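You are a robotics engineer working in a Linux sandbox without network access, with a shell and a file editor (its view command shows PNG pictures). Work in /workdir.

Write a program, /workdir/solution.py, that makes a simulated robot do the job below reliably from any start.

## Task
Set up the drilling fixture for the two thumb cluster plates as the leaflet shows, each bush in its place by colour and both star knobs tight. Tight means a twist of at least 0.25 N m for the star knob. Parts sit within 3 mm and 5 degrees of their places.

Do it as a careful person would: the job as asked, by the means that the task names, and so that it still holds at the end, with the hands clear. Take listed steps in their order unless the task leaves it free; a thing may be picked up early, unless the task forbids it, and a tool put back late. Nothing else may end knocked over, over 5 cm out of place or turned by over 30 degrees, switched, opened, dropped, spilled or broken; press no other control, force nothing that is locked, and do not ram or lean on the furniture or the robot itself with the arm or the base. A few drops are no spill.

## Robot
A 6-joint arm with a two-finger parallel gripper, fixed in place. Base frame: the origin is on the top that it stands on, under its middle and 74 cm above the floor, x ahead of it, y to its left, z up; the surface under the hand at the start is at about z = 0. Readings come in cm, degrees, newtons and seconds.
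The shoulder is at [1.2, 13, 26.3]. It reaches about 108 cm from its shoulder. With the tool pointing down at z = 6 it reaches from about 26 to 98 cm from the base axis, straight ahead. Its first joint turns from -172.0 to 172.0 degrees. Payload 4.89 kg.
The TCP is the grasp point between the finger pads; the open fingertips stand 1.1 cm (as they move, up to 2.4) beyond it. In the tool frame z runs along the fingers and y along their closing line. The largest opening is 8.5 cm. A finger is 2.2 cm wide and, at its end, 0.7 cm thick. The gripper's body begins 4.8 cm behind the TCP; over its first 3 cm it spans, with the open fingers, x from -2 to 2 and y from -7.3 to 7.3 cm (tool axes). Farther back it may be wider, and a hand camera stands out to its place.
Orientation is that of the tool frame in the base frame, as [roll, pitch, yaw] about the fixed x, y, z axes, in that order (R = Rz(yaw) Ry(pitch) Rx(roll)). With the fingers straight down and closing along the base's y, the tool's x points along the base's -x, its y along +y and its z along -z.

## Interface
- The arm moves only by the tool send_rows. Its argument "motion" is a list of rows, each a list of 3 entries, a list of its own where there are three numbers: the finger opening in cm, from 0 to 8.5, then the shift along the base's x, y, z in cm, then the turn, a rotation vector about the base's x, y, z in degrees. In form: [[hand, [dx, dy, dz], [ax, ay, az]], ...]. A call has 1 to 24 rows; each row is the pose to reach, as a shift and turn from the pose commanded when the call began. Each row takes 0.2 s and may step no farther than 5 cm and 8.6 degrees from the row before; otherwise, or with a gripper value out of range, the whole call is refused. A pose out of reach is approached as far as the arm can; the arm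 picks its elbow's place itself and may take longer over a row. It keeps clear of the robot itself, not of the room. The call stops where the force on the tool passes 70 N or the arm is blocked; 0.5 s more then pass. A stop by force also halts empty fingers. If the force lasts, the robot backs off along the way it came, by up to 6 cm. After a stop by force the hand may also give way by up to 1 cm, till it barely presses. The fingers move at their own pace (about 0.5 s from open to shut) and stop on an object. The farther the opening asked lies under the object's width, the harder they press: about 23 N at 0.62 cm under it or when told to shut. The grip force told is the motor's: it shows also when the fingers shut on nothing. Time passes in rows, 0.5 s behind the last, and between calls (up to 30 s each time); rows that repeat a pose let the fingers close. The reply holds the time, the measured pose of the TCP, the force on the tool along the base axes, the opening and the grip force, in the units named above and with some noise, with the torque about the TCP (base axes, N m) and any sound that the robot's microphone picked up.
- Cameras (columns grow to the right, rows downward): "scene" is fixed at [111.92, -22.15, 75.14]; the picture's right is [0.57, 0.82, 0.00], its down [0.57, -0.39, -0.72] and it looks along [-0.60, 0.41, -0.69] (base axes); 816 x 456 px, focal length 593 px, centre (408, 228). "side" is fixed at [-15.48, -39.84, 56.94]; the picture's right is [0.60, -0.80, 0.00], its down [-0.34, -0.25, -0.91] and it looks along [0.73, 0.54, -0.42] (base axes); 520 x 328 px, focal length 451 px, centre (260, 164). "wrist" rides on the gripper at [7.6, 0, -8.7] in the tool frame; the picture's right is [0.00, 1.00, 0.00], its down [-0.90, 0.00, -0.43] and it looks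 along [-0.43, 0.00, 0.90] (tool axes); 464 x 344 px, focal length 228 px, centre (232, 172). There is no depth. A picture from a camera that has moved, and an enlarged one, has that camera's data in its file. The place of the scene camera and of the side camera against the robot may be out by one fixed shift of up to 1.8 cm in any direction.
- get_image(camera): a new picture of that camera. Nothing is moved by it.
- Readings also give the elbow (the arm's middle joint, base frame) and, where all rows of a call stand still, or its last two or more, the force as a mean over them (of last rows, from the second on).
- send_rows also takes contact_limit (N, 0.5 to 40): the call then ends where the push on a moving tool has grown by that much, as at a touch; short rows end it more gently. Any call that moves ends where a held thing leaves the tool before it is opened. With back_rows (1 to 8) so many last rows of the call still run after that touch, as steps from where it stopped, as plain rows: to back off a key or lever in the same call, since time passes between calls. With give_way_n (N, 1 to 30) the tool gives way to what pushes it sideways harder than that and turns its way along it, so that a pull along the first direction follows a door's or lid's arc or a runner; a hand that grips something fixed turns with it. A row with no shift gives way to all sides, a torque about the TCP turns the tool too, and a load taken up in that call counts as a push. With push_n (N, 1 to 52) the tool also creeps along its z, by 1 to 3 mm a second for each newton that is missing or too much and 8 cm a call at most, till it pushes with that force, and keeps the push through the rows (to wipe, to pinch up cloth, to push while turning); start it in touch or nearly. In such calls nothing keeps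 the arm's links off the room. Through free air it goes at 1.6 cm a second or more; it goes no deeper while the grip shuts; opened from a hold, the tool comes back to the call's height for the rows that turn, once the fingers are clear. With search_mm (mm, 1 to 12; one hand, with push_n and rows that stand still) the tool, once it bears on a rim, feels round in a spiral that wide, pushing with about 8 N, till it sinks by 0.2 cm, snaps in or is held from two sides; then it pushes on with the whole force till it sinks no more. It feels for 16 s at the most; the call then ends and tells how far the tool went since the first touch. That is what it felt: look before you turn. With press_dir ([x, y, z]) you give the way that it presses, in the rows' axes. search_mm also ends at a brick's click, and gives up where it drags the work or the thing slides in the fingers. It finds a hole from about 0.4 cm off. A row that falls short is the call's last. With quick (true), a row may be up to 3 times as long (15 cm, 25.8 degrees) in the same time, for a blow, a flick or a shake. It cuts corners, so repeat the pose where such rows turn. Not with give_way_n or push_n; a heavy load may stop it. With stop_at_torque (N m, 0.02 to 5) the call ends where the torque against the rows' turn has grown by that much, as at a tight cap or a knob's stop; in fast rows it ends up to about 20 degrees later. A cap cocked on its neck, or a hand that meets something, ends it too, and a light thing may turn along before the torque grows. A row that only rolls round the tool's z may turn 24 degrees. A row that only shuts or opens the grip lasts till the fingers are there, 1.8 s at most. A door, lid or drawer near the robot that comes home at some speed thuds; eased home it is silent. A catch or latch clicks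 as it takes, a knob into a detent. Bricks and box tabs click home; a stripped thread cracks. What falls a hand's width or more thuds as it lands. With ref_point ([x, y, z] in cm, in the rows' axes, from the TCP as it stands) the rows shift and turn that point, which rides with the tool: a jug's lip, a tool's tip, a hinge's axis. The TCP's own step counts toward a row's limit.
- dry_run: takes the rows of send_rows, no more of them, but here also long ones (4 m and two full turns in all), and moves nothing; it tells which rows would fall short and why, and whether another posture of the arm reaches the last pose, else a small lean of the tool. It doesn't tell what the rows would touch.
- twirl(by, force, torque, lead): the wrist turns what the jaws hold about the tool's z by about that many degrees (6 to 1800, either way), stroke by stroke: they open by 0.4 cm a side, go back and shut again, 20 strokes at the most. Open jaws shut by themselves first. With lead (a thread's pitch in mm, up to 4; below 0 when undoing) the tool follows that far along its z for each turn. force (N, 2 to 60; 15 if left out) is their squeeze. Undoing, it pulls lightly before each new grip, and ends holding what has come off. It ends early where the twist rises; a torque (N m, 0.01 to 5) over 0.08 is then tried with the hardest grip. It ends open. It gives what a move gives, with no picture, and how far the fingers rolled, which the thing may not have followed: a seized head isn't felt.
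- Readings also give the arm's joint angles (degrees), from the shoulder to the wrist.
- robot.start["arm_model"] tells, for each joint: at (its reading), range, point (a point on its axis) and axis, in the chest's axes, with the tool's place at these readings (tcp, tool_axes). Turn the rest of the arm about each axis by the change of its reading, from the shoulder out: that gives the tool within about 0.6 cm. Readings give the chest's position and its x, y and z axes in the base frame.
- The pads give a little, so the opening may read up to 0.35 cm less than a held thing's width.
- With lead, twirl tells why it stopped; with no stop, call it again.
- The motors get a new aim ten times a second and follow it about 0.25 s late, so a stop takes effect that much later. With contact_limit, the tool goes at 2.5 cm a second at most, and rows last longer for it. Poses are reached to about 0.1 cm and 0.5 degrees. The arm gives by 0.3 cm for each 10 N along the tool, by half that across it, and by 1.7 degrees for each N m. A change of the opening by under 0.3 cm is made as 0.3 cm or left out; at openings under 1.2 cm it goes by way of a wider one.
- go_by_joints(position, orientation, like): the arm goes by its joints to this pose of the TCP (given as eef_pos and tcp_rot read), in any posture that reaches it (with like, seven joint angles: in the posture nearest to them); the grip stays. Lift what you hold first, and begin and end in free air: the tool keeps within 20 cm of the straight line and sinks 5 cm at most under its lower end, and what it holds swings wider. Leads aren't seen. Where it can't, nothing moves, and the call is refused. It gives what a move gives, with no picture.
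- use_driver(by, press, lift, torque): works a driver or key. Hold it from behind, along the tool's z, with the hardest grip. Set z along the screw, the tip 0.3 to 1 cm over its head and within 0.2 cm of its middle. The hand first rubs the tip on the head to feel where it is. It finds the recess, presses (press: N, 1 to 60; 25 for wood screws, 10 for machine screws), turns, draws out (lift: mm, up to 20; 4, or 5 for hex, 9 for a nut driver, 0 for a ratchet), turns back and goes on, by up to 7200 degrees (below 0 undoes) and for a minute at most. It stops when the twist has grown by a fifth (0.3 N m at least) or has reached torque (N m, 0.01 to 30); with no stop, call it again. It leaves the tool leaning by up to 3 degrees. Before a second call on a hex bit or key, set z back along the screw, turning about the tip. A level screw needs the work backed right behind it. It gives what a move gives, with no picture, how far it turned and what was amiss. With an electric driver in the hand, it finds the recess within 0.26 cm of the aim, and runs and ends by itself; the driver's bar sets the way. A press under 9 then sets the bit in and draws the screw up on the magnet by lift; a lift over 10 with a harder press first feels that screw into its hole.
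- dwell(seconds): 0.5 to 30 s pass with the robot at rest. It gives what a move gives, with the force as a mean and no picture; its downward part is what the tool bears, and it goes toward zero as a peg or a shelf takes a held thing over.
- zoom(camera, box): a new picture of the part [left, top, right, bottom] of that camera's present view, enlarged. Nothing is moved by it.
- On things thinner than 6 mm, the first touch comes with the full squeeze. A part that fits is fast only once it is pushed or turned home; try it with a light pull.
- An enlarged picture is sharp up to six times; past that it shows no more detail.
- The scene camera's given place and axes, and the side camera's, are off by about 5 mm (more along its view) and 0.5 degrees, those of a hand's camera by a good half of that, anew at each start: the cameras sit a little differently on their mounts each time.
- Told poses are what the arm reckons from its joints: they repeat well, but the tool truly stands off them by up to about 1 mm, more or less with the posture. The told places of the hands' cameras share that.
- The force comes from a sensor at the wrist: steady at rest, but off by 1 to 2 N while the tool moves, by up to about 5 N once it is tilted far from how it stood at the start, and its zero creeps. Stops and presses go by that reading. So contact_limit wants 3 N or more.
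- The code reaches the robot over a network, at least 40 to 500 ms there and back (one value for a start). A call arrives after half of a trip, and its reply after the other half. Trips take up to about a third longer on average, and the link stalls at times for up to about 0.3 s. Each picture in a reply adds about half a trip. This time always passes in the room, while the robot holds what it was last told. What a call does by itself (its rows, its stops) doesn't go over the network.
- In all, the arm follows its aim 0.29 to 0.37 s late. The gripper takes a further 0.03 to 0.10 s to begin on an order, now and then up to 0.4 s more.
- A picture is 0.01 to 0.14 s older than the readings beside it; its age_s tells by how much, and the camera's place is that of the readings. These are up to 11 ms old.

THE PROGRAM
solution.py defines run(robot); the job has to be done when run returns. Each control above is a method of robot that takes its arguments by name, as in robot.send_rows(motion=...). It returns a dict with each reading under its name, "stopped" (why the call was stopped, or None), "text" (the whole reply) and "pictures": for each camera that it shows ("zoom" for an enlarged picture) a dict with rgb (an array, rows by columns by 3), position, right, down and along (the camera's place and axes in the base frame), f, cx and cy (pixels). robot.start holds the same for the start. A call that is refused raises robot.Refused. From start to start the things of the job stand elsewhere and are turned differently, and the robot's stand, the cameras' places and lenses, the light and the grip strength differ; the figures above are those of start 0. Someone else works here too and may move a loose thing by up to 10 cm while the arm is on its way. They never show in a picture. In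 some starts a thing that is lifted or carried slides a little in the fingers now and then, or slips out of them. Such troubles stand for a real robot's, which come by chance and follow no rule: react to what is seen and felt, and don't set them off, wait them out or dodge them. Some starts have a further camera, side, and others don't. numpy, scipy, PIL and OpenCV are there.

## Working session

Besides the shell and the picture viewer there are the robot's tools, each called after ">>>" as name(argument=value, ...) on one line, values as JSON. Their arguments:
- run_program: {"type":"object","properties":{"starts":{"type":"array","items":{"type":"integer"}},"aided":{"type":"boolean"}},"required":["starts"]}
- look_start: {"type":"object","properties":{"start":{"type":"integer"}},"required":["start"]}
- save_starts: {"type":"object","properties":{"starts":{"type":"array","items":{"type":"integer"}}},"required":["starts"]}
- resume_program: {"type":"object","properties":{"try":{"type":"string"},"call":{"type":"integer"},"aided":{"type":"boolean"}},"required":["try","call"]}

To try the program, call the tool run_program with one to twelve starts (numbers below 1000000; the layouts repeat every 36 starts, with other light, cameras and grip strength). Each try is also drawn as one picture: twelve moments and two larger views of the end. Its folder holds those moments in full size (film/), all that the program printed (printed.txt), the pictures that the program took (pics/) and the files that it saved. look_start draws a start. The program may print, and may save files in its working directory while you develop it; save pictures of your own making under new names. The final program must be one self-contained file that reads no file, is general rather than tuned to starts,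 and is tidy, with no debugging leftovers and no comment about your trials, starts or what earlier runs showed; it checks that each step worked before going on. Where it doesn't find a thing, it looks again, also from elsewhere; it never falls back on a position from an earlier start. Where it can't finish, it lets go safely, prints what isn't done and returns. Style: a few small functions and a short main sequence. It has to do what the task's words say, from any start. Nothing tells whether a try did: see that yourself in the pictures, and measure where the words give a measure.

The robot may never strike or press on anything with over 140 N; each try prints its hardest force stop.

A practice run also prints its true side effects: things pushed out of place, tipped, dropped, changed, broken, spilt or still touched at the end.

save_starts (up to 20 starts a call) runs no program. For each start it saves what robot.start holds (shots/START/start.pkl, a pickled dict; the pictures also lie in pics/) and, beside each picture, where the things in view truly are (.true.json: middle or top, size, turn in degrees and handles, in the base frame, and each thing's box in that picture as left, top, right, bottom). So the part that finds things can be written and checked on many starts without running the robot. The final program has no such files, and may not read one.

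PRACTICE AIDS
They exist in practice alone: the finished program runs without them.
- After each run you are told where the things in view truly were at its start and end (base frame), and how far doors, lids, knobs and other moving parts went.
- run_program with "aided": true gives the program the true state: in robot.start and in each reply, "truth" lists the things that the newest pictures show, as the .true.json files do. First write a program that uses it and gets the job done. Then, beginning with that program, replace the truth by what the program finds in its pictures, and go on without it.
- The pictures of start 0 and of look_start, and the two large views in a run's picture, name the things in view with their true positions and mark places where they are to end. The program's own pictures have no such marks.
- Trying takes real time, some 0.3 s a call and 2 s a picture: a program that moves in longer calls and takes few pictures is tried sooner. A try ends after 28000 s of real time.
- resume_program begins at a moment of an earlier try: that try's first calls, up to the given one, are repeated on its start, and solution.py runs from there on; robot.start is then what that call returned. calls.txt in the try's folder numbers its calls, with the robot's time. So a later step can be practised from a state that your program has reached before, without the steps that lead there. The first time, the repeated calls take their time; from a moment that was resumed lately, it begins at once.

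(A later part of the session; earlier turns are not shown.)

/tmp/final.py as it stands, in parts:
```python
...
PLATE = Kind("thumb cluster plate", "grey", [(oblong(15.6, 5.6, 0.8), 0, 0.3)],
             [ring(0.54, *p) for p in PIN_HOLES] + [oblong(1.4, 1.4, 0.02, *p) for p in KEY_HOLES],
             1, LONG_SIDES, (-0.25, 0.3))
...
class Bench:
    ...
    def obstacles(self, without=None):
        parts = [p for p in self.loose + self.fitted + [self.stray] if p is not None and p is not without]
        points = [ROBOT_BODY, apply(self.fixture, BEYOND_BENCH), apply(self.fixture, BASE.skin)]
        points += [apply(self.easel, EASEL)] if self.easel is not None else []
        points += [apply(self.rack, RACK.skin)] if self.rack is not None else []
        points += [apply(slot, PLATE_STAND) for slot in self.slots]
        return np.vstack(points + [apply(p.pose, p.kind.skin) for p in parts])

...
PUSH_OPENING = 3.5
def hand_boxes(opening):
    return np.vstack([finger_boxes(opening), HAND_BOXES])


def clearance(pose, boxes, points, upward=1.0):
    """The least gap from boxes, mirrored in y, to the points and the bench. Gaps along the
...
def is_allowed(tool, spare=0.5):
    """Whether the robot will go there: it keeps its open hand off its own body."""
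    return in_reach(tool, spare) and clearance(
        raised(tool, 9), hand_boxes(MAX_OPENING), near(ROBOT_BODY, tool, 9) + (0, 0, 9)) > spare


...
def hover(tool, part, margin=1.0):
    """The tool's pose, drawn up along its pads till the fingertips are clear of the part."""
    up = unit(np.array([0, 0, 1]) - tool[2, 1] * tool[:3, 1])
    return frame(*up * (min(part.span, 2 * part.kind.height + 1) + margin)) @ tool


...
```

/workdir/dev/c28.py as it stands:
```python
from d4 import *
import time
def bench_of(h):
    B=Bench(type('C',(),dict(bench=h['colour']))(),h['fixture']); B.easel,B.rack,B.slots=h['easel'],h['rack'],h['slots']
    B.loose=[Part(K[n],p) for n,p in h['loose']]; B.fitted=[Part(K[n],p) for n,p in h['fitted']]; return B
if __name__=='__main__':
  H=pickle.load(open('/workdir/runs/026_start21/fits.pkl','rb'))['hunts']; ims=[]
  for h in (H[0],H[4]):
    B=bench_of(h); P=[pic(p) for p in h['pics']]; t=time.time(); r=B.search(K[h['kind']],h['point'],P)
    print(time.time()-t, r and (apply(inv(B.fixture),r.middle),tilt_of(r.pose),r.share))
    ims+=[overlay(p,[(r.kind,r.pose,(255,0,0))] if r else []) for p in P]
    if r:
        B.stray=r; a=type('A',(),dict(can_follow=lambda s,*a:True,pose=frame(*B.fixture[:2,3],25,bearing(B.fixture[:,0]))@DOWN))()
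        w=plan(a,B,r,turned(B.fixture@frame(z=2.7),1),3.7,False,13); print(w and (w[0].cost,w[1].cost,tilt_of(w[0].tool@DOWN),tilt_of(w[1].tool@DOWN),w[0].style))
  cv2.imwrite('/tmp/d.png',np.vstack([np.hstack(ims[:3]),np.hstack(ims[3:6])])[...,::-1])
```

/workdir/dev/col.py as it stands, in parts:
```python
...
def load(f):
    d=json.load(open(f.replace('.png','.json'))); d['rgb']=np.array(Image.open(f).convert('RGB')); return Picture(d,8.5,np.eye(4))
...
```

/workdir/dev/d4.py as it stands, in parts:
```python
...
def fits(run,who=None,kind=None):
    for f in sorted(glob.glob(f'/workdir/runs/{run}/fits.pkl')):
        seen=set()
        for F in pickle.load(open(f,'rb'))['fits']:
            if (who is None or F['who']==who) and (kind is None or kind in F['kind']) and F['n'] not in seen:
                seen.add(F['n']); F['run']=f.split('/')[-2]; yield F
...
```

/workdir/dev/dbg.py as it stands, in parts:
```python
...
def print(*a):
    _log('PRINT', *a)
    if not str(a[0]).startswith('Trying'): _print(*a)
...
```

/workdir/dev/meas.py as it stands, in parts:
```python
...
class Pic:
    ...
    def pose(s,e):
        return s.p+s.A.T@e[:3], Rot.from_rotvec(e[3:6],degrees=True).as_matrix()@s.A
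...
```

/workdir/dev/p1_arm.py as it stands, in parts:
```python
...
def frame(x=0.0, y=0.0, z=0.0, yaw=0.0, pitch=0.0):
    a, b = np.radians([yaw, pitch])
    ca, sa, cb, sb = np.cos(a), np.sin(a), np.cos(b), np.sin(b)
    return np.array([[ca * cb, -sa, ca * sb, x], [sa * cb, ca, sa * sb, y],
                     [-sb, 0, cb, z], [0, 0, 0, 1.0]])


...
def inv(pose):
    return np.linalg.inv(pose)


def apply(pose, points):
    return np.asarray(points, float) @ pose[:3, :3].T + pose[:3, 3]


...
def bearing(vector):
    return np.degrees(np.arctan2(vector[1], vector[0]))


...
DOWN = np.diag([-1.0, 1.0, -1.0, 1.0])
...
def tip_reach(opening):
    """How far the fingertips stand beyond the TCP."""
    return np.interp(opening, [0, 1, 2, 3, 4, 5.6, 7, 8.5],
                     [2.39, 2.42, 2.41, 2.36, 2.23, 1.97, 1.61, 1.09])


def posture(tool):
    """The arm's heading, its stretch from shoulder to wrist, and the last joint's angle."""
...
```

>>> run_program(starts=[21,22,24,54,37,39,40,41])

```text
start 21: the program ran to its end; ended at 1145 s after 537 calls; force stops 0; side effects: none; picture: runs/029_start21/film.png
truly, at the start (base frame, cm): backing board middle [51.6, 6.0, 0.5], turned -45.0 degrees; thumb cluster plate middle [22.3, 6.8, 1.6], turned -77.0 degrees; thumb cluster plate middle [31.2, 9.0, 1.6], turned -75.0 degrees; drill template middle [67.3, -12.6, 0.5], turned -44.0 degrees; wide drill bush middle [65.6, -22.7, 1.0], turned 149.0 degrees; narrow drill bush middle [48.9, -30.8, 1.0], turned 83.0 degrees; narrow drill bush middle [54.2, -46.3, 1.0], turned -132.0 degrees; wide drill bush middle [70.8, -37.8, 1.6], turned -45.0 degrees; locating pin middle [68.4, -29.0, 3.0], turned -45.0 degrees; clamp strap middle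 [77.9, -24.9, 0.5], turned 142.0 degrees; clamp washer middle [74.0, -34.7, 2.2], turned -45.0 degrees; locating pin middle [71.2, -31.9, 3.0], turned -45.0 degrees; clamp strap middle [93.2, -11.8, 0.5], turned 33.0 degrees; clamp washer middle [76.8, -37.6, 2.2], turned -45.0 degrees; star knob middle [83.1, -16.3, 1.3], turned -18.0 degrees; star knob middle [81.5, -32.0, 1.3], turned -40.0 degrees
truly, at the end (base frame, cm): backing board middle [52.0, -11.7, 2.2], turned -45.0 degrees; thumb cluster plate middle [52.0, -11.6, 3.1], turned -45.0 degrees; thumb cluster plate middle [52.0, -11.6, 2.8], turned -45.0 degrees; drill template middle [52.0, -11.7, 3.8], turned -45.0 degrees; wide drill bush middle [48.5, -10.1, 4.3], turned 118.0 degrees; narrow drill bush middle [51.6, -13.2, 4.3], turned 175.0 degrees; narrow drill bush middle [51.9, -9.8, 4.3], turned -144.0 degrees; wide drill bush middle [55.0, -12.8, 4.3], turned -90.0 degrees; locating pin middle [49.0, -6.7, 2.8], turned -45.0 degrees; clamp strap middle [45.1, -4.8, 4.8], turned 135.0 degrees; clamp washer middle [45.1, -4.8, 5.5], turned -45.0 degrees; locating pin middle [54.9, -16.4, 2.8], turned -45.0 degrees; clamp strap middle [59.0, -18.6, 4.8], turned -45.0 degrees; clamp washer middle [58.9, -18.6, 5.5], turned -46.0 degrees; star knob middle [45.0, -4.7, 7.0], turned -43.0 degrees; star knob middle [58.9, -18.6, 7.0], turned -74.0 degrees
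t=1145 retries=2 hunts=3 rss=274MB

start 22: the program ran to its end; ended at 1050 s after 490 calls; force stops 0; side effects: none; picture: runs/029_start22/film.png
truly, at the start (base frame, cm): backing board middle [37.9, 41.5, 0.5], turned 1.0 degrees; thumb cluster plate middle [21.8, 22.5, 1.6], turned 19.0 degrees; thumb cluster plate middle [18.7, 31.1, 1.6], turned 21.0 degrees; drill template middle [58.4, 40.2, 0.5], turned -6.0 degrees; wide drill bush middle [74.0, 25.3, 1.6], turned 0.0 degrees; narrow drill bush middle [56.1, 17.2, 1.0], turned 5.0 degrees; narrow drill bush middle [77.6, 10.1, 1.0], turned -50.0 degrees; wide drill bush middle [72.8, 8.5, 1.0], turned -20.0 degrees; locating pin middle [70.0, 29.7, 3.0], turned 0.0 degrees; clamp strap middle [71.8, 36.4, 0.5], turned 146.0 degrees; clamp washer middle [78.0, 29.7, 2.2], turned 0.0 degrees; locating pin middle [74.0, 29.7, 3.0], turned 0.0 degrees; clamp strap middle [76.4, 47.9, 0.5], turned 158.0 degrees; clamp washer middle [82.0, 29.7, 2.2], turned 0.0 degrees; star knob middle [82.3, 39.5, 1.3], turned 24.0 degrees; star knob middle [80.2, 58.5, 1.3], turned -54.0 degrees
truly, at the end (base frame, cm): backing board middle [50.1, 28.5, 2.2], turned 0.0 degrees; thumb cluster plate middle [50.1, 28.5, 2.8], turned 0.0 degrees; thumb cluster plate middle [50.1, 28.6, 3.1], turned 0.0 degrees; drill template middle [50.1, 28.6, 3.8], turned 0.0 degrees; wide drill bush middle [46.5, 27.3, 4.3], turned -30.0 degrees; narrow drill bush middle [48.7, 29.9, 4.3], turned 22.0 degrees; narrow drill bush middle [50.9, 27.3, 4.3], turned 41.0 degrees; wide drill bush middle [53.1, 29.9, 4.3], turned -18.0 degrees; locating pin middle [44.5, 29.9, 2.8], turned 0.0 degrees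; clamp strap middle [40.2, 28.4, 4.8], turned 180.0 degrees; clamp washer middle [40.3, 28.5, 5.5], turned 0.0 degrees; locating pin middle [55.4, 27.2, 2.8], turned 0.0 degrees; clamp strap middle [59.9, 28.5, 4.8], turned -180.0 degrees; clamp washer middle [59.8, 28.5, 5.5], turned 0.0 degrees; star knob middle [40.2, 28.5, 7.0], turned -169.0 degrees; star knob middle [59.8, 28.5, 7.0], turned 63.0 degrees
t=1050 retries=1 hunts=1 rss=264MB

start 24: the program ran to its end; ended at 538 s after 337 calls; force stops 0; side effects: none; picture: runs/029_start24/film.png
truly, at the start (base frame, cm): backing board middle [36.1, -34.7, 0.5], turned 115.0 degrees; thumb cluster plate middle [18.4, -9.3, 1.6], turned -107.0 degrees; thumb cluster plate middle [27.2, -11.8, 1.6], turned -105.0 degrees; drill template middle [35.3, -56.0, 0.5], turned 59.0 degrees; wide drill bush middle [23.6, -65.3, 1.0], turned 94.0 degrees; narrow drill bush middle [18.7, -58.5, 1.0], turned 149.0 degrees; narrow drill bush middle [7.7, -72.5, 1.0], turned 45.0 degrees; wide drill bush middle [-0.8, -56.0, 1.0], turned -27.0 degrees; locating pin middle [10.8, -48.7, 3.0], turned -85.0 degrees; clamp strap middle [46.4, -70.8, 0.5], turned 121.0 degrees; clamp washer middle [11.6, -56.7, 2.2], turned -85.0 degrees; locating pin middle [11.2, -52.7, 3.0], turned -85.0 degrees; clamp strap middle [50.6, -64.1, 0.5], turned 10.0 degrees; clamp washer middle [11.9, -60.7, 2.2], turned -85.0 degrees; star knob middle [26.7, -71.5, 1.3], turned -118.0 degrees; star knob middle [39.2, -73.7, 1.3], turned 71.0 degrees
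truly, at the end (base frame, cm): backing board middle [23.5, -40.0, 2.3], turned -90.0 degrees; thumb cluster plate middle [18.4, -9.3, 1.6], turned -107.0 degrees; thumb cluster plate middle [23.5, -40.0, 2.9], turned -90.0 degrees; drill template middle [35.3, -56.0, 0.5], turned 59.0 degrees; wide drill bush middle [23.6, -65.3, 1.0], turned 94.0 degrees; narrow drill bush middle [18.7, -58.5, 1.0], turned 149.0 degrees; narrow drill bush middle [7.7, -72.5, 1.0], turned 45.0 degrees; wide drill bush middle [-0.8, -56.0, 1.0], turned -27.0 degrees; locating pin middle [24.9, -34.4, 2.8], turned -59.0 degrees; clamp strap middle [46.4, -70.8, 0.5], turned 121.0 degrees; clamp washer middle [11.6, -56.7, 2.2], turned -85.0 degrees; locating pin middle [22.2, -45.4, 2.8], turned -76.0 degrees; clamp strap middle [50.6, -64.1, 0.5], turned 10.0 degrees; clamp washer middle [11.9, -60.7, 2.2], turned -85.0 degrees; star knob middle [26.7, -71.5, 1.3], turned -118.0 degrees; star knob middle [39.2, -73.7, 1.3], turned 71.0 degrees
Stopped: no thumb cluster plate was found that can be taken. Not fitted: thumb cluster plate, drill template, gold bush, gold bush, black bush, black bush, clamp strap, clamp strap, clamp washer, clamp washer, star knob, star knob.
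t=538 retries=1 hunts=9 rss=288MB

start 54: the program ran to its end; ended at 1172 s after 600 calls; force stops 0; side effects: none; picture: runs/029_start54/film.png
truly, at the start (base frame, cm): backing board middle [33.1, -37.4, 0.5], turned 152.0 degrees; thumb cluster plate middle [33.2, -9.0, 1.6], turned -51.0 degrees; thumb cluster plate middle [40.2, -3.1, 1.6], turned -49.0 degrees; drill template middle [65.8, -24.4, 0.5], turned -56.0 degrees; wide drill bush middle [49.4, -40.4, 1.0], turned -102.0 degrees; narrow drill bush middle [48.6, -48.8, 1.0], turned 62.0 degrees; narrow drill bush middle [57.3, -45.2, 1.0], turned 95.0 degrees; wide drill bush middle [70.0, -48.0, 1.6], turned -46.0 degrees; locating pin middle [67.5, -39.2, 3.0], turned -46.0 degrees; clamp strap middle [83.4, -33.5, 0.5], turned -73.0 degrees; clamp washer middle [73.1, -45.0, 2.2], turned -46.0 degrees; locating pin middle [70.3, -42.1, 3.0], turned -46.0 degrees; clamp strap middle [90.8, -24.0, 0.5], turned -96.0 degrees; clamp washer middle [75.9, -47.9, 2.2], turned -46.0 degrees; star knob middle [84.1, -44.6, 1.3], turned -39.0 degrees; star knob middle [79.2, -38.7, 1.3], turned -68.0 degrees
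truly, at the end (base frame, cm): backing board middle [52.0, -25.8, 2.3], turned -45.0 degrees; thumb cluster plate middle [52.0, -25.8, 2.8], turned -45.0 degrees; thumb cluster plate middle [52.0, -25.8, 3.1], turned -45.0 degrees; drill template middle [52.0, -25.8, 3.8], turned -45.0 degrees; wide drill bush middle [48.5, -24.2, 4.3], turned -103.0 degrees; narrow drill bush middle [51.6, -27.3, 4.3], turned -13.0 degrees; narrow drill bush middle [52.0, -23.9, 4.3], turned 110.0 degrees; wide drill bush middle [55.0, -27.1, 4.3], turned -2.0 degrees; locating pin middle [49.0, -20.8, 2.8], turned -45.0 degrees; clamp strap middle [45.1, -18.9, 4.8], turned -45.0 degrees; clamp washer middle [45.1, -18.9, 5.5], turned -46.0 degrees; locating pin middle [54.9, -30.5, 2.8], turned -45.0 degrees; clamp strap middle [59.0, -32.7, 4.8], turned 135.0 degrees; clamp washer middle [58.9, -32.7, 5.5], turned -46.0 degrees; star knob middle [45.1, -18.9, 7.0], turned -89.0 degrees; star knob middle [58.9, -32.7, 7.0], turned -56.0 degrees
t=1172 retries=3 hunts=4 rss=287MB

start 37: the program ran to its end; ended at 982 s after 511 calls; force stops 0; side effects: none; picture: runs/029_start37/film.png
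truly, at the start (base frame, cm): backing board middle [55.7, -13.5, 0.5], turned -41.0 degrees; thumb cluster plate middle [32.9, -4.2, 1.6], turned -29.0 degrees; thumb cluster plate middle [37.2, 3.9, 1.6], turned -27.0 degrees; drill template middle [38.8, -32.7, 0.5], turned -50.0 degrees; wide drill bush middle [47.8, -42.2, 1.0], turned -91.0 degrees; narrow drill bush middle [52.8, -40.9, 1.0], turned -124.0 degrees; narrow drill bush middle [65.6, -57.4, 1.0], turned -62.0 degrees; wide drill bush middle [54.0, -57.5, 1.0], turned -67.0 degrees; locating pin middle [68.2, -39.1, 3.0], turned -47.0 degrees; clamp strap middle [76.4, -34.3, 0.5], turned -27.0 degrees; clamp washer middle [73.7, -44.9, 2.2], turned -47.0 degrees; locating pin middle [70.9, -42.0, 3.0], turned -47.0 degrees; clamp strap middle [67.9, -26.6, 0.5], turned -24.0 degrees; clamp washer middle [76.4, -47.8, 2.2], turned -47.0 degrees; star knob middle [79.8, -41.3, 1.3], turned 142.0 degrees; star knob middle [87.8, -39.1, 1.3], turned -42.0 degrees
truly, at the end (base frame, cm): backing board middle [52.0, -25.8, 2.3], turned -45.0 degrees; thumb cluster plate middle [52.0, -25.8, 2.8], turned -45.0 degrees; thumb cluster plate middle [52.0, -25.7, 3.1], turned -45.0 degrees; drill template middle [51.9, -25.7, 3.8], turned -45.0 degrees; wide drill bush middle [48.5, -24.0, 4.3], turned -120.0 degrees; narrow drill bush middle [51.6, -27.2, 4.3], turned 161.0 degrees; narrow drill bush middle [51.9, -23.7, 4.3], turned -45.0 degrees; wide drill bush middle [55.0, -26.8, 4.3], turned -56.0 degrees; locating pin middle [49.0, -20.8, 2.8], turned -45.0 degrees; clamp strap middle [59.0, -32.7, 4.8], turned -45.0 degrees; clamp washer middle [45.1, -18.9, 5.5], turned -47.0 degrees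; locating pin middle [54.9, -30.5, 2.8], turned -44.0 degrees; clamp strap middle [45.1, -18.9, 4.8], turned -45.0 degrees; clamp washer middle [58.9, -32.8, 5.5], turned -48.0 degrees; star knob middle [45.0, -18.9, 7.0], turned 91.0 degrees; star knob middle [58.9, -32.7, 7.0], turned -85.0 degrees
t=982 retries=1 hunts=1 rss=258MB

start 39: the program ran to its end; ended at 913 s after 458 calls; force stops 0; side effects: none; picture: runs/029_start39/film.png
truly, at the start (base frame, cm): backing board middle [47.1, 35.8, 0.5], turned 9.0 degrees; thumb cluster plate middle [27.1, 16.5, 1.6], turned 26.0 degrees; thumb cluster plate middle [22.8, 24.6, 1.6], turned 28.0 degrees; drill template middle [66.5, 35.4, 0.5], turned 13.0 degrees; wide drill bush middle [63.3, 3.2, 1.0], turned 157.0 degrees; narrow drill bush middle [70.5, 26.9, 1.0], turned 42.0 degrees; narrow drill bush middle [78.1, 6.1, 1.0], turned -171.0 degrees; wide drill bush middle [73.0, 1.9, 1.0], turned -119.0 degrees; locating pin middle [76.4, 25.6, 3.0], turned 4.0 degrees; clamp strap middle [63.5, 15.1, 0.5], turned -4.0 degrees; clamp washer middle [84.4, 26.1, 2.2], turned 4.0 degrees; locating pin middle [80.4, 25.8, 3.0], turned 4.0 degrees; clamp strap middle [80.1, 37.3, 0.5], turned -67.0 degrees; clamp washer middle [88.4, 26.3, 2.2], turned 4.0 degrees; star knob middle [84.7, 45.9, 1.3], turned 66.0 degrees; star knob middle [75.8, 46.0, 1.3], turned 18.0 degrees
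truly, at the end (base frame, cm): backing board middle [55.0, 23.5, 2.2], turned 0.0 degrees; thumb cluster plate middle [55.0, 23.5, 2.8], turned 0.0 degrees; thumb cluster plate middle [55.0, 23.5, 3.1], turned 0.0 degrees; drill template middle [55.0, 23.5, 3.8], turned 0.0 degrees; wide drill bush middle [51.4, 22.2, 4.3], turned 157.0 degrees; narrow drill bush middle [53.6, 24.8, 4.3], turned 57.0 degrees; narrow drill bush middle [55.8, 22.3, 4.3], turned -81.0 degrees; wide drill bush middle [58.0, 24.9, 4.3], turned -104.0 degrees; locating pin middle [49.4, 24.9, 2.8], turned 15.0 degrees; clamp strap middle [45.2, 23.6, 4.8], turned 1.0 degrees; clamp washer middle [45.2, 23.6, 5.5], turned 3.0 degrees; locating pin middle [60.4, 22.2, 2.8], turned 12.0 degrees; clamp strap middle [64.8, 23.6, 4.8], turned 0.0 degrees; clamp washer middle [64.8, 23.5, 5.5], turned 2.0 degrees; star knob middle [64.8, 23.5, 7.0], turned 2.0 degrees; star knob middle [45.2, 23.5, 7.0], turned -29.0 degrees
t=913 retries=0 hunts=1 rss=264MB

start 40: the program ran to its end; ended at 956 s after 451 calls; force stops 0; side effects: none; picture: runs/029_start40/film.png
truly, at the start (base frame, cm): backing board middle [29.3, -24.6, 0.5], turned 161.0 degrees; thumb cluster plate middle [37.1, -3.8, 1.6], turned -43.0 degrees; thumb cluster plate middle [43.3, 3.0, 1.6], turned -41.0 degrees; drill template middle [68.7, -29.2, 0.5], turned -50.0 degrees; wide drill bush middle [50.5, -37.6, 1.0], turned -25.0 degrees; narrow drill bush middle [53.4, -51.7, 1.0], turned 54.0 degrees; narrow drill bush middle [52.7, -56.9, 1.0], turned 167.0 degrees; wide drill bush middle [54.3, -42.5, 1.0], turned 174.0 degrees; locating pin middle [66.9, -37.9, 3.0], turned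 -43.0 degrees; clamp strap middle [55.3, -14.3, 0.5], turned 70.0 degrees; clamp washer middle [72.8, -43.4, 2.2], turned -43.0 degrees; locating pin middle [69.9, -40.6, 3.0], turned -43.0 degrees; clamp strap middle [88.3, -44.4, 0.5], turned -144.0 degrees; clamp washer middle [75.7, -46.1, 2.2], turned -43.0 degrees; star knob middle [79.4, -39.6, 1.3], turned 63.0 degrees; star knob middle [81.6, -31.8, 1.3], turned -56.0 degrees
truly, at the end (base frame, cm): backing board middle [52.0, -25.8, 2.3], turned -45.0 degrees; thumb cluster plate middle [52.0, -25.8, 2.8], turned -45.0 degrees; thumb cluster plate middle [52.0, -25.8, 3.1], turned -45.0 degrees; drill template middle [52.0, -25.8, 3.8], turned -45.0 degrees; wide drill bush middle [48.6, -24.2, 4.3], turned -26.0 degrees; narrow drill bush middle [51.9, -23.9, 4.3], turned 84.0 degrees; narrow drill bush middle [51.6, -27.3, 4.3], turned 92.0 degrees; wide drill bush middle [55.1, -27.0, 4.3], turned -172.0 degrees; locating pin middle [49.0, -20.8, 2.8], turned -45.0 degrees; clamp strap middle [45.0, -18.9, 4.8], turned 135.0 degrees; clamp washer middle [45.0, -18.9, 5.5], turned -43.0 degrees; locating pin middle [54.9, -30.5, 2.8], turned -45.0 degrees; clamp strap middle [59.0, -32.8, 4.8], turned 135.0 degrees; clamp washer middle [58.9, -32.7, 5.5], turned -43.0 degrees; star knob middle [58.9, -32.7, 7.0], turned 3.0 degrees; star knob middle [45.1, -18.9, 7.0], turned -119.0 degrees
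t=956 retries=0 hunts=0 rss=191MB

start 41: the program ran to its end; ended at 938 s after 488 calls; force stops 0; side effects: none; picture: runs/029_start41/film.png
truly, at the start (base frame, cm): backing board middle [52.0, 30.0, 0.5], turned 168.0 degrees; thumb cluster plate middle [33.6, 12.8, 1.6], turned 17.0 degrees; thumb cluster plate middle [30.7, 21.6, 1.6], turned 19.0 degrees; drill template middle [70.5, 27.9, 0.5], turned -16.0 degrees; wide drill bush middle [86.8, 11.5, 1.6], turned 4.0 degrees; narrow drill bush middle [74.9, 11.3, 1.0], turned 92.0 degrees; narrow drill bush middle [95.3, 24.2, 1.0], turned -86.0 degrees; wide drill bush middle [90.8, 11.7, 1.6], turned 4.0 degrees; locating pin middle [82.5, 15.6, 3.0], turned 4.0 degrees; clamp strap middle [84.4, 33.0, 0.5], turned 153.0 degrees; clamp washer middle [90.5, 16.1, 2.2], turned 4.0 degrees; locating pin middle [86.5, 15.9, 3.0], turned 4.0 degrees; clamp strap middle [64.5, 0.3, 0.5], turned 132.0 degrees; clamp washer middle [94.5, 16.4, 2.2], turned 4.0 degrees; star knob middle [88.5, 22.8, 1.3], turned -83.0 degrees; star knob middle [94.1, 37.3, 1.3], turned 163.0 degrees
truly, at the end (base frame, cm): backing board middle [60.0, 18.5, 2.3], turned 0.0 degrees; thumb cluster plate middle [60.0, 18.5, 2.9], turned 0.0 degrees; thumb cluster plate middle [60.0, 18.5, 3.1], turned 0.0 degrees; drill template middle [60.1, 18.5, 3.8], turned 0.0 degrees; wide drill bush middle [56.4, 17.2, 4.3], turned -12.0 degrees; narrow drill bush middle [58.6, 19.9, 4.3], turned 123.0 degrees; narrow drill bush middle [60.8, 17.3, 4.3], turned -11.0 degrees; wide drill bush middle [63.1, 19.9, 4.3], turned 48.0 degrees; locating pin middle [54.4, 19.9, 2.8], turned 15.0 degrees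; clamp strap middle [69.9, 18.5, 4.8], turned -180.0 degrees; locating pin middle [65.4, 17.2, 2.8], turned 0.0 degrees; clamp strap middle [50.2, 18.5, 4.8], turned 180.0 degrees; clamp washer middle [69.8, 18.4, 5.5], turned 4.0 degrees; star knob middle [50.2, 18.5, 7.0], turned -133.0 degrees; star knob middle [69.8, 18.5, 7.0], turned 106.0 degrees; bush stand middle [88.6, 13.8, 1.2], turned 4.0 degrees
t=938 retries=1 hunts=1 rss=273MB
```

```bash
cd /workdir; grep -v "  fit \|lower missing" runs/029_start24/log.txt | cut -c1-230 | sed -n 4,70p; grep -h "PRINT" runs/029_start{21,22,54,37,41}/log.txt | cut -c1-200
```

```text
  45.6 c39     near [('gold bush', [16.0, -24.3, 0.0], 0.87), ('black bush', [18.4, -4.8, -0.0], 0.9), ('clamp washer', [16.6, -12.0, 2.0], 1.0), ('clamp washer', [20.6, -11.6, 2.0], 0.93), ('locating pin', [21.1, -16.0, 0.6], 1.0
  45.6 c40     plan locating pin [  8.71 -12.69   0.6 ] tilt 0 to [-5.6  1.4  0.4] 0 cpu 0.6 dry 0 slant 0/0 tool [0. 0. 5.] take 0.0/2.20 leave 0.0/2.20
  68.9 c55       send_rows {'contact_limit': 8} | stopped in row 8: the force on the tool changed by as much as was asked; the commanded pose now lies on the row's line, as far along as the tool got [-5.57  1.45  5.38] [-0.2  0.7 
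  72.0 c58   DONE locating pin
  76.8 c63     near [('gold bush', [16.0, -24.3, 0.0], 0.89), ('gold bush', [25.3, 0.1, 0.0], 0.91), ('black bush', [18.4, -4.8, -0.0], 0.92), ('black bush', [28.9, -16.1, 0.5], 1.0), ('clamp washer', [16.7, -11.9, 2.0], 1.0), ('c
  76.8 c64     plan locating pin [ 12.73 -12.3    0.6 ] tilt 0 to [ 5.4 -1.3  0.4] 0 cpu 0.2 dry 0 slant 0/0 tool [-0.  0.  5.] take 0.0/2.20 leave 0.0/2.20
  99.6 c79       send_rows {'contact_limit': 8} | stopped in row 8: the force on the tool changed by as much as was asked; the commanded pose now lies on the row's line, as far along as the tool got [ 5.43 -1.31  5.32] [0.  0.7 1.
 102.7 c82   DONE locating pin
 107.4 c87     near [('backing board', [-5.3, 12.6, -0.0], 1.0), ('black bush', [8.7, 18.5, 0.5], 1.0)]
 107.4 c87     plan backing board [-5.34 12.6  -0.  ] tilt 0 to [0.  0.  1.8] 0 cpu 1.2 dry 0 None
 107.4 c88     plan backing board [-5.34 12.6  -0.  ] tilt 0 to [-5.34 12.6  -0.  ] 0 cpu 0.2 dry 0 slant 0/0 tool [0.   0.   2.19] take 0.0/6.80 leave 0.1/6.80
 127.9 c101      send_rows {'contact_limit': 4} | stopped in row 8: the force on the tool changed by as much as was asked; the commanded pose now lies on the row's line, as far along as the tool got [-5.33 12.61  2.24] [-0.2 -0.6 
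 146.1 c116    HUNT backing board at [-5.33 12.57  2.  ] cpu 8 ('mid', array([ 36.02, -34.81,   0.37]), 'fx', array([-5.27, 12.57,  0.37]), 'tilt 0 share 1.00') truth []
 146.1 c117    plan backing board [-5.27 12.57 -0.08] tilt 0 to [0.  0.  1.8] 0 cpu 0.3 dry 0 slant 0/0 tool [0.   0.   2.31] take 0.5/6.80 leave 0.0/6.80
 160.1 c121  PRINT Trying again: the backing board is no longer where it was.
 179.1 c135    HUNT backing board at [-5.27 12.57  2.  ] cpu 9 ('mid', array([ 37.22, -25.82,   0.39]), 'fx', array([-14.25,  13.76,   0.39]), 'tilt 0 share 1.00') truth []
 179.1 c136    plan backing board [-14.25  13.76  -0.06] tilt 0 to [0.  0.  1.8] 0 cpu 0.4 dry 0 slant 0/0 tool [0.   0.   2.31] take 0.5/6.80 leave 0.0/6.80
 220.8 c155  DONE backing board
 226.1 c160    near [('thumb cluster plate', [-28.2, 3.8, 1.4], 1.0), ('thumb cluster plate', [-30.7, -5.1, 1.4], 0.98)]
 226.1 c161    plan thumb cluster plate [-28.23   3.76   1.4 ] tilt 0 to [0.  0.  2.7] 0 cpu 0.6 dry 0 slant 24/24 tool [0.68 0.   1.56] take 0.9/6.80 leave 2.8/6.80
 256.0 c180  DONE thumb cluster plate
 261.3 c185    near [('thumb cluster plate', [-30.7, -5.1, 1.4], 0.96)]
 261.3 c185    plan thumb cluster plate [-30.72  -5.11   1.4 ] tilt 0 to [0. 0. 3.] 0 cpu 0.2 dry 0 None
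 261.3 c185    slide False
 261.3 c185    plan thumb cluster plate [-30.72  -5.11   1.4 ] tilt 0 to [-31.17  20.83  -0.  ] 0 cpu 0.3 dry 0 None
 261.3 c185    plan thumb cluster plate [-30.72  -5.11   1.4 ] tilt 0 to [ -1.83 -13.5   -0.  ] 0 cpu 0.3 dry 0 None
 261.3 c185    plan thumb cluster plate [-30.72  -5.11   1.4 ] tilt 0 to [-30.83  29.17  -0.  ] 0 cpu 0.3 dry 0 None
 261.3 c185    plan thumb cluster plate [-30.72  -5.11   1.4 ] tilt 0 to [-17.5  13.5  -0. ] 0 cpu 0.3 dry 0 None
 261.3 c185    plan thumb cluster plate [-30.72  -5.11   1.4 ] tilt 0 to [0. 0. 3.] 0 cpu 0.3 dry 0 None
 280.4 c201  stock 14 [('drill template', [16.0, 11.8, -0.0]), ('thumb cluster plate', [-30.7, -5.1, 1.4]), ('star knob', [31.4, 3.1, -0.0]), ('star knob', [33.7, 15.7, -0.0]), ('clamp strap', [30.8, 22.9, -0.0]), ('clamp strap', 
 289.1 c206    near [('thumb cluster plate', [-30.7, -5.1, 1.4], 0.96)]
 289.1 c206    plan thumb cluster plate [-30.69  -5.13   1.4 ] tilt 0 to [0. 0. 3.] 0 cpu 0.2 dry 0 None
 289.1 c206    slide False
 289.1 c206    plan thumb cluster plate [-30.69  -5.13   1.4 ] tilt 0 to [-31.17  21.5   -0.  ] 0 cpu 0.3 dry 0 None
 289.1 c206    plan thumb cluster plate [-30.69  -5.13   1.4 ] tilt 0 to [-15.5   12.17  -0.  ] 0 cpu 0.3 dry 0 None
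 289.1 c206    plan thumb cluster plate [-30.69  -5.13   1.4 ] tilt 0 to [-30.83  29.83  -0.  ] 0 cpu 0.3 dry 0 None
 289.1 c206    plan thumb cluster plate [-30.69  -5.13   1.4 ] tilt 0 to [0. 0. 3.] 0 cpu 0.3 dry 0 None
 309.0 c219    HUNT thumb cluster plate at [ 14.84 -14.55   2.  ] cpu 12 None truth []
 336.0 c235  stock 12 [('drill template', [16.0, 11.8, -0.0]), ('thumb cluster plate', [-30.7, -5.1, 1.4]), ('star knob', [31.4, 3.1, -0.0]), ('star knob', [33.7, 15.7, -0.0]), ('clamp strap', [30.8, 22.9, -0.0]), ('clamp strap', 
 345.0 c240    near [('thumb cluster plate', [-30.7, -5.1, 1.4], 0.96)]
 345.0 c240    plan thumb cluster plate [-30.7   -5.12   1.4 ] tilt 0 to [0. 0. 3.] 0 cpu 0.2 dry 0 None
 345.0 c240    slide False
 345.0 c240    plan thumb cluster plate [-30.7   -5.12   1.4 ] tilt 0 to [-31.17  21.83  -0.  ] 0 cpu 0.4 dry 0 None
 345.0 c240    plan thumb cluster plate [-30.7   -5.12   1.4 ] tilt 0 to [-16.17  12.17  -0.  ] 0 cpu 0.4 dry 0 None
 345.0 c240    plan thumb cluster plate [-30.7   -5.12   1.4 ] tilt 0 to [-7.17 12.5  -0.  ] 0 cpu 0.3 dry 0 None
 345.0 c240    plan thumb cluster plate [-30.7   -5.12   1.4 ] tilt 0 to [0. 0. 3.] 0 cpu 0.3 dry 0 None
 364.8 c253    HUNT thumb cluster plate at [ 14.85 -14.44   2.  ] cpu 13 None truth []
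 395.1 c265    HUNT thumb cluster plate at [-38.92  25.48   2.  ] cpu 8 None truth []
 419.5 c278    HUNT thumb cluster plate at [-8.  0.  2.] cpu 10 None truth []
 443.2 c290    HUNT thumb cluster plate at [8. 0. 2.] cpu 12 None truth []
 468.6 c302    HUNT thumb cluster plate at [26.  0.  2.] cpu 13 None truth []
 495.6 c318  stock 14 [('drill template', [16.0, 11.8, -0.0]), ('thumb cluster plate', [-30.7, -5.1, 1.4]), ('star knob', [33.7, 15.7, -0.0]), ('star knob', [31.5, 3.2, -0.0]), ('clamp strap', [30.8, 22.9, -0.0]), ('clamp strap', 
 504.7 c323    near [('thumb cluster plate', [-30.7, -5.1, 1.4], 0.96)]
 504.7 c323    plan thumb cluster plate [-30.71  -5.13   1.4 ] tilt 0 to [0. 0. 3.] 0 cpu 0.2 dry 0 None
 504.7 c323    slide False
 504.7 c323    plan thumb cluster plate [-30.71  -5.13   1.4 ] tilt 0 to [-31.17  22.83  -0.  ] 0 cpu 0.3 dry 0 None
 504.7 c323    plan thumb cluster plate [-30.71  -5.13   1.4 ] tilt 0 to [-13.17  12.5   -0.  ] 0 cpu 0.3 dry 0 None
 504.7 c323    plan thumb cluster plate [-30.71  -5.13   1.4 ] tilt 0 to [-3.83 12.5  -0.  ] 0 cpu 0.3 dry 0 None
 504.7 c323    plan thumb cluster plate [-30.71  -5.13   1.4 ] tilt 0 to [0. 0. 3.] 0 cpu 0.3 dry 0 None
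 524.9 c336    HUNT thumb cluster plate at [ 14.85 -14.65   2.  ] cpu 12 None truth []
 524.9 c336  PRINT Stopped: no thumb cluster plate was found that can be taken. Not fitted: thumb cluster plate, drill template, gold bush, gold bush, black bush, black bush, clamp strap, clamp strap, clamp washer, clamp washer, s
 419.1 c273  PRINT Trying again: the black bush is no longer where it was.
 446.7 c292  PRINT Trying again: a move was stopped (stopped in row 6: the held thing left the tool; the commanded pose is now the measured one).
 455.2 c326  PRINT Trying again: the clamp strap is no longer where it was.
 130.5 c102  PRINT Trying again: the backing board is no longer where it was.
 223.4 c169  PRINT Trying again: a move was stopped (stopped in row 4: the held thing left the tool; the commanded pose is now the measured one).
 662.0 c464  PRINT Trying again: the star knob does not run down to its seat.
 243.5 c202  PRINT Trying again: the gold bush is no longer where it was.
 122.7 c102  PRINT Trying again: the backing board is no longer where it was.
```

```bash
cd /workdir/dev; cat > c30.py <<'E'
from c28 import *
H=pickle.load(open('/workdir/runs/029_start24/fits.pkl','rb'))['hunts']; B=bench_of(H[2])
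plate=[p for p in B.loose if p.kind is PLATE][0]
print(plate.middle,bearing(plate.pose[:,0]),[s[:3,3] for s in B.slots])
middle = apply(inv(plate.pose), np.mean([slot[:3, 3] for slot in B.slots], axis=0)); print(middle)
ahead = plate.pose @ frame(yaw=90 * np.sign(middle[1])); points = B.obstacles(without=plate)
for along in (-3,0,3):
  for lean, turn in product(range(30, 62, 6), (0, 180)):
    sine, cosine = np.sin(np.radians(lean)), np.cos(np.radians(lean))
    tips = frame(-3.3 - 1.1 * cosine - 0.9 * sine / cosine, along, 1.1 * sine - 0.6, 0, lean)
    first = ahead @ tips @ frame(yaw=turn) @ DOWN @ frame(z=-tip_reach(PUSH_OPENING)); last = frame(*ahead[:3, 0] * 6.0) @ first
    print(along,lean,turn,first[:3,3].round(1),[(np.round(posture(t)).tolist(),int(is_allowed(t)),round(float(clearance(t,hand_boxes(PUSH_OPENING),points)),1)) for t in (hover(first,plate),first,last)])
E
python3 c30.py; ls ../runs/029_start24/pics | sed -n '60,200p' | grep png | tr '\n' ' '
```

```text
[18.32 -9.39  1.55] -106.57176923206512 [array([18.32, -9.39,  1.4 ]), array([ 27.18, -11.84,   1.4 ])]
[-0.09  4.59  0.  ]
-3 30 0 [ 14.  -11.2   3.3] [([-70.0, 11.0, -49.0], 0, -1.8), ([-70.0, 11.0, -49.0], 0, -1.8), ([-59.0, 18.0, -39.0], 1, -0.3)]
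-3 30 180 [ 14.  -11.2   3.3] [([-70.0, 11.0, 131.0], 0, -1.8), ([-70.0, 11.0, 131.0], 0, -1.8), ([-59.0, 18.0, 141.0], 1, -0.3)]
-3 36 0 [ 14.1 -11.3   3.3] [([-65.0, 14.0, -43.0], 0, -1.5), ([-65.0, 14.0, -43.0], 0, -1.4), ([-56.0, 21.0, -34.0], 1, -0.3)]
-3 36 180 [ 14.1 -11.3   3.3] [([-65.0, 14.0, 137.0], 0, -1.5), ([-65.0, 14.0, 137.0], 0, -1.4), ([-56.0, 21.0, 146.0], 1, -0.3)]
-3 42 0 [ 14.2 -11.3   3.2] [([-62.0, 17.0, -37.0], 0, -1.2), ([-62.0, 17.0, -37.0], 0, -1.1), ([-54.0, 24.0, -29.0], 1, -0.3)]
-3 42 180 [ 14.2 -11.3   3.2] [([-62.0, 17.0, 143.0], 0, -1.2), ([-62.0, 17.0, 143.0], 0, -1.1), ([-54.0, 24.0, 151.0], 1, -0.3)]
-3 48 0 [ 14.3 -11.3   3.2] [([-59.0, 20.0, -31.0], 0, -1.0), ([-59.0, 20.0, -31.0], 0, -0.9), ([-52.0, 26.0, -25.0], 1, -0.3)]
-3 48 180 [ 14.3 -11.3   3.2] [([-59.0, 20.0, 149.0], 0, -1.0), ([-59.0, 20.0, 149.0], 0, -0.9), ([-52.0, 26.0, 155.0], 1, -0.3)]
-3 54 0 [ 14.3 -11.3   3. ] [([-57.0, 22.0, -26.0], 0, -0.9), ([-57.0, 22.0, -26.0], 0, -0.6), ([-50.0, 29.0, -21.0], 1, -0.3)]
-3 54 180 [ 14.3 -11.3   3. ] [([-57.0, 22.0, 154.0], 0, -0.9), ([-57.0, 22.0, 154.0], 0, -1.1), ([-50.0, 29.0, 159.0], 1, -0.3)]
-3 60 0 [ 14.2 -11.3   2.9] [([-55.0, 24.0, -22.0], 0, -0.7), ([-55.0, 25.0, -22.0], 0, -0.4), ([-49.0, 31.0, -18.0], 1, -0.3)]
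-3 60 180 [ 14.2 -11.3   2.9] [([-55.0, 24.0, 158.0], 0, -1.1), ([-55.0, 25.0, 158.0], 0, -1.7), ([-49.0, 31.0, 162.0], 1, -1.7)]
0 30 0 [14.8 -8.4  3.3] [([-64.0, 11.0, -44.0], 0, -1.3), ([-64.0, 10.0, -44.0], 0, -1.4), ([-54.0, 17.0, -34.0], 1, 0.8)]
0 30 180 [14.8 -8.4  3.3] [([-64.0, 11.0, 136.0], 0, -1.3), ([-64.0, 10.0, 136.0], 0, -1.4), ([-54.0, 17.0, 146.0], 1, 0.8)]
0 36 0 [15.  -8.4  3.3] [([-60.0, 13.0, -37.0], 0, -1.2), ([-60.0, 13.0, -37.0], 0, -0.9), ([-51.0, 20.0, -29.0], 1, 0.8)]
0 36 180 [15.  -8.4  3.3] [([-60.0, 13.0, 143.0], 0, -1.2), ([-60.0, 13.0, 143.0], 0, -0.9), ([-51.0, 20.0, 151.0], 1, 0.8)]
0 42 0 [15.1 -8.4  3.2] [([-57.0, 16.0, -32.0], 0, -1.2), ([-57.0, 16.0, -32.0], 0, -0.6), ([-49.0, 23.0, -25.0], 1, 0.8)]
0 42 180 [15.1 -8.4  3.2] [([-57.0, 16.0, 148.0], 0, -1.2), ([-57.0, 16.0, 148.0], 0, -0.6), ([-49.0, 23.0, 155.0], 1, 0.8)]
0 48 0 [15.1 -8.4  3.2] [([-54.0, 19.0, -27.0], 0, -0.9), ([-54.0, 19.0, -27.0], 0, -0.4), ([-47.0, 26.0, -22.0], 1, 0.8)]
0 48 180 [15.1 -8.4  3.2] [([-54.0, 19.0, 153.0], 0, -0.9), ([-54.0, 19.0, 153.0], 0, -0.4), ([-47.0, 26.0, 158.0], 1, 0.8)]
0 54 0 [15.1 -8.4  3. ] [([-52.0, 22.0, -23.0], 0, -0.7), ([-52.0, 22.0, -23.0], 0, -0.0), ([-46.0, 28.0, -18.0], 1, 0.8)]
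0 54 180 [15.1 -8.4  3. ] [([-52.0, 22.0, 157.0], 0, -0.7), ([-52.0, 22.0, 157.0], 0, -0.3), ([-46.0, 28.0, 162.0], 1, -0.3)]
0 60 0 [15.  -8.4  2.9] [([-51.0, 24.0, -19.0], 0, -0.3), ([-51.0, 24.0, -19.0], 0, 0.1), ([-45.0, 31.0, -15.0], 1, 0.6)]
0 60 180 [15.  -8.4  2.9] [([-51.0, 24.0, 161.0], 0, -0.4), ([-51.0, 24.0, 161.0], 0, -1.7), ([-45.0, 31.0, 165.0], 1, -1.7)]
3 30 0 [15.7 -5.5  3.3] [([-58.0, 10.0, -37.0], 0, -1.1), ([-58.0, 10.0, -37.0], 0, -1.1), ([-49.0, 17.0, -29.0], 1, -0.3)]
3 30 180 [15.7 -5.5  3.3] [([-58.0, 10.0, 143.0], 0, -1.0), ([-58.0, 10.0, 143.0], 0, -0.8), ([-49.0, 17.0, 151.0], 1, -0.3)]
3 36 0 [15.8 -5.5  3.3] [([-54.0, 13.0, -32.0], 0, -1.1), ([-54.0, 13.0, -32.0], 0, -1.1), ([-46.0, 20.0, -25.0], 1, -0.3)]
3 36 180 [15.8 -5.5  3.3] [([-54.0, 13.0, 148.0], 0, -0.7), ([-54.0, 13.0, 148.0], 0, -0.4), ([-46.0, 20.0, 155.0], 1, -0.3)]
3 42 0 [15.9 -5.6  3.2] [([-51.0, 16.0, -27.0], 0, -0.7), ([-51.0, 16.0, -27.0], 0, -0.6), ([-44.0, 23.0, -21.0], 1, -0.3)]
3 42 180 [15.9 -5.6  3.2] [([-51.0, 16.0, 153.0], 0, -0.7), ([-51.0, 16.0, 153.0], 0, -0.3), ([-44.0, 23.0, 159.0], 1, -0.3)]
3 48 0 [16.  -5.6  3.2] [([-49.0, 19.0, -23.0], 0, -0.5), ([-49.0, 19.0, -23.0], 0, -0.3), ([-43.0, 26.0, -18.0], 1, -0.3)]
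3 48 180 [16.  -5.6  3.2] [([-49.0, 19.0, 157.0], 0, -0.5), ([-49.0, 19.0, 157.0], 0, -0.3), ([-43.0, 26.0, 162.0], 1, -0.3)]
3 54 0 [16.  -5.6  3. ] [([-47.0, 21.0, -19.0], 0, -0.2), ([-47.0, 21.0, -19.0], 0, -0.3), ([-42.0, 28.0, -15.0], 1, -0.3)]
3 54 180 [16.  -5.6  3. ] [([-47.0, 21.0, 161.0], 0, -0.2), ([-47.0, 21.0, 161.0], 0, -1.1), ([-42.0, 28.0, 165.0], 1, -0.3)]
3 60 0 [15.9 -5.5  2.9] [([-46.0, 24.0, -15.0], 0, 0.0), ([-46.0, 24.0, -15.0], 1, -0.3), ([-41.0, 30.0, -13.0], 1, -0.3)]
3 60 180 [15.9 -5.5  2.9] [([-46.0, 24.0, 165.0], 0, -1.2), ([-46.0, 24.0, 165.0], 1, -1.7), ([-41.0, 30.0, 167.0], 1, -1.7)]
139_zoom.png 146_zoom.png 154_zoom.png 158_zoom.png 162_zoom.png 168_zoom.png 179_zoom.png 185_zoom.png 191_zoom.png 196_zoom.png 206_zoom.png 213_zoom.png 218_zoom.png 226_zoom.png 227_zoom.png 230_zoom.png 231_zoom.png 234_zoom.png 235_zoom.png 241_zoom.png 247_zoom.png 251_zoom.png 255_zoom.png 263_zoom.png 264_zoom.png 267_zoom.png 268_zoom.png 271_zoom.png 272_zoom.png 278_zoom.png 283_zoom.png 288_zoom.png 292_zoom.png 298_zoom.png 301_zoom.png 305_zoom.png 311_zoom.png 315_zoom.png 319_zoom.png 324_zoom.png 328_zoom.png 332_zoom.png 337_zoom.png 341_zoom.png 345_zoom.png 353_zoom.png 354_zoom.png 357_zoom.png 358_zoom.png 361_zoom.png 362_zoom.png 367_zoom.png 373_zoom.png 377_zoom.png 381_zoom.png 
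```

```bash
cd /workdir/runs/029_start24/pics; python3 - <<'E'
import cv2,numpy as np
a=[cv2.imread(f) for f in ('168_zoom.png','196_zoom.png')]
cv2.imwrite('/tmp/d.png',cv2.resize(np.hstack(a),None,fx=1.6,fy=1.6,interpolation=cv2.INTER_CUBIC))
E
cd /workdir; awk '$1>=155 && $1<=187' runs/029_start24/calls.txt | grep zoom | tr '\n' ';'
```

```text
155 221.0 s zoom;160 226.4 s zoom;165 234.4 s zoom;174 247.7 s zoom;180 256.2 s zoom;185 261.6 s zoom;
```

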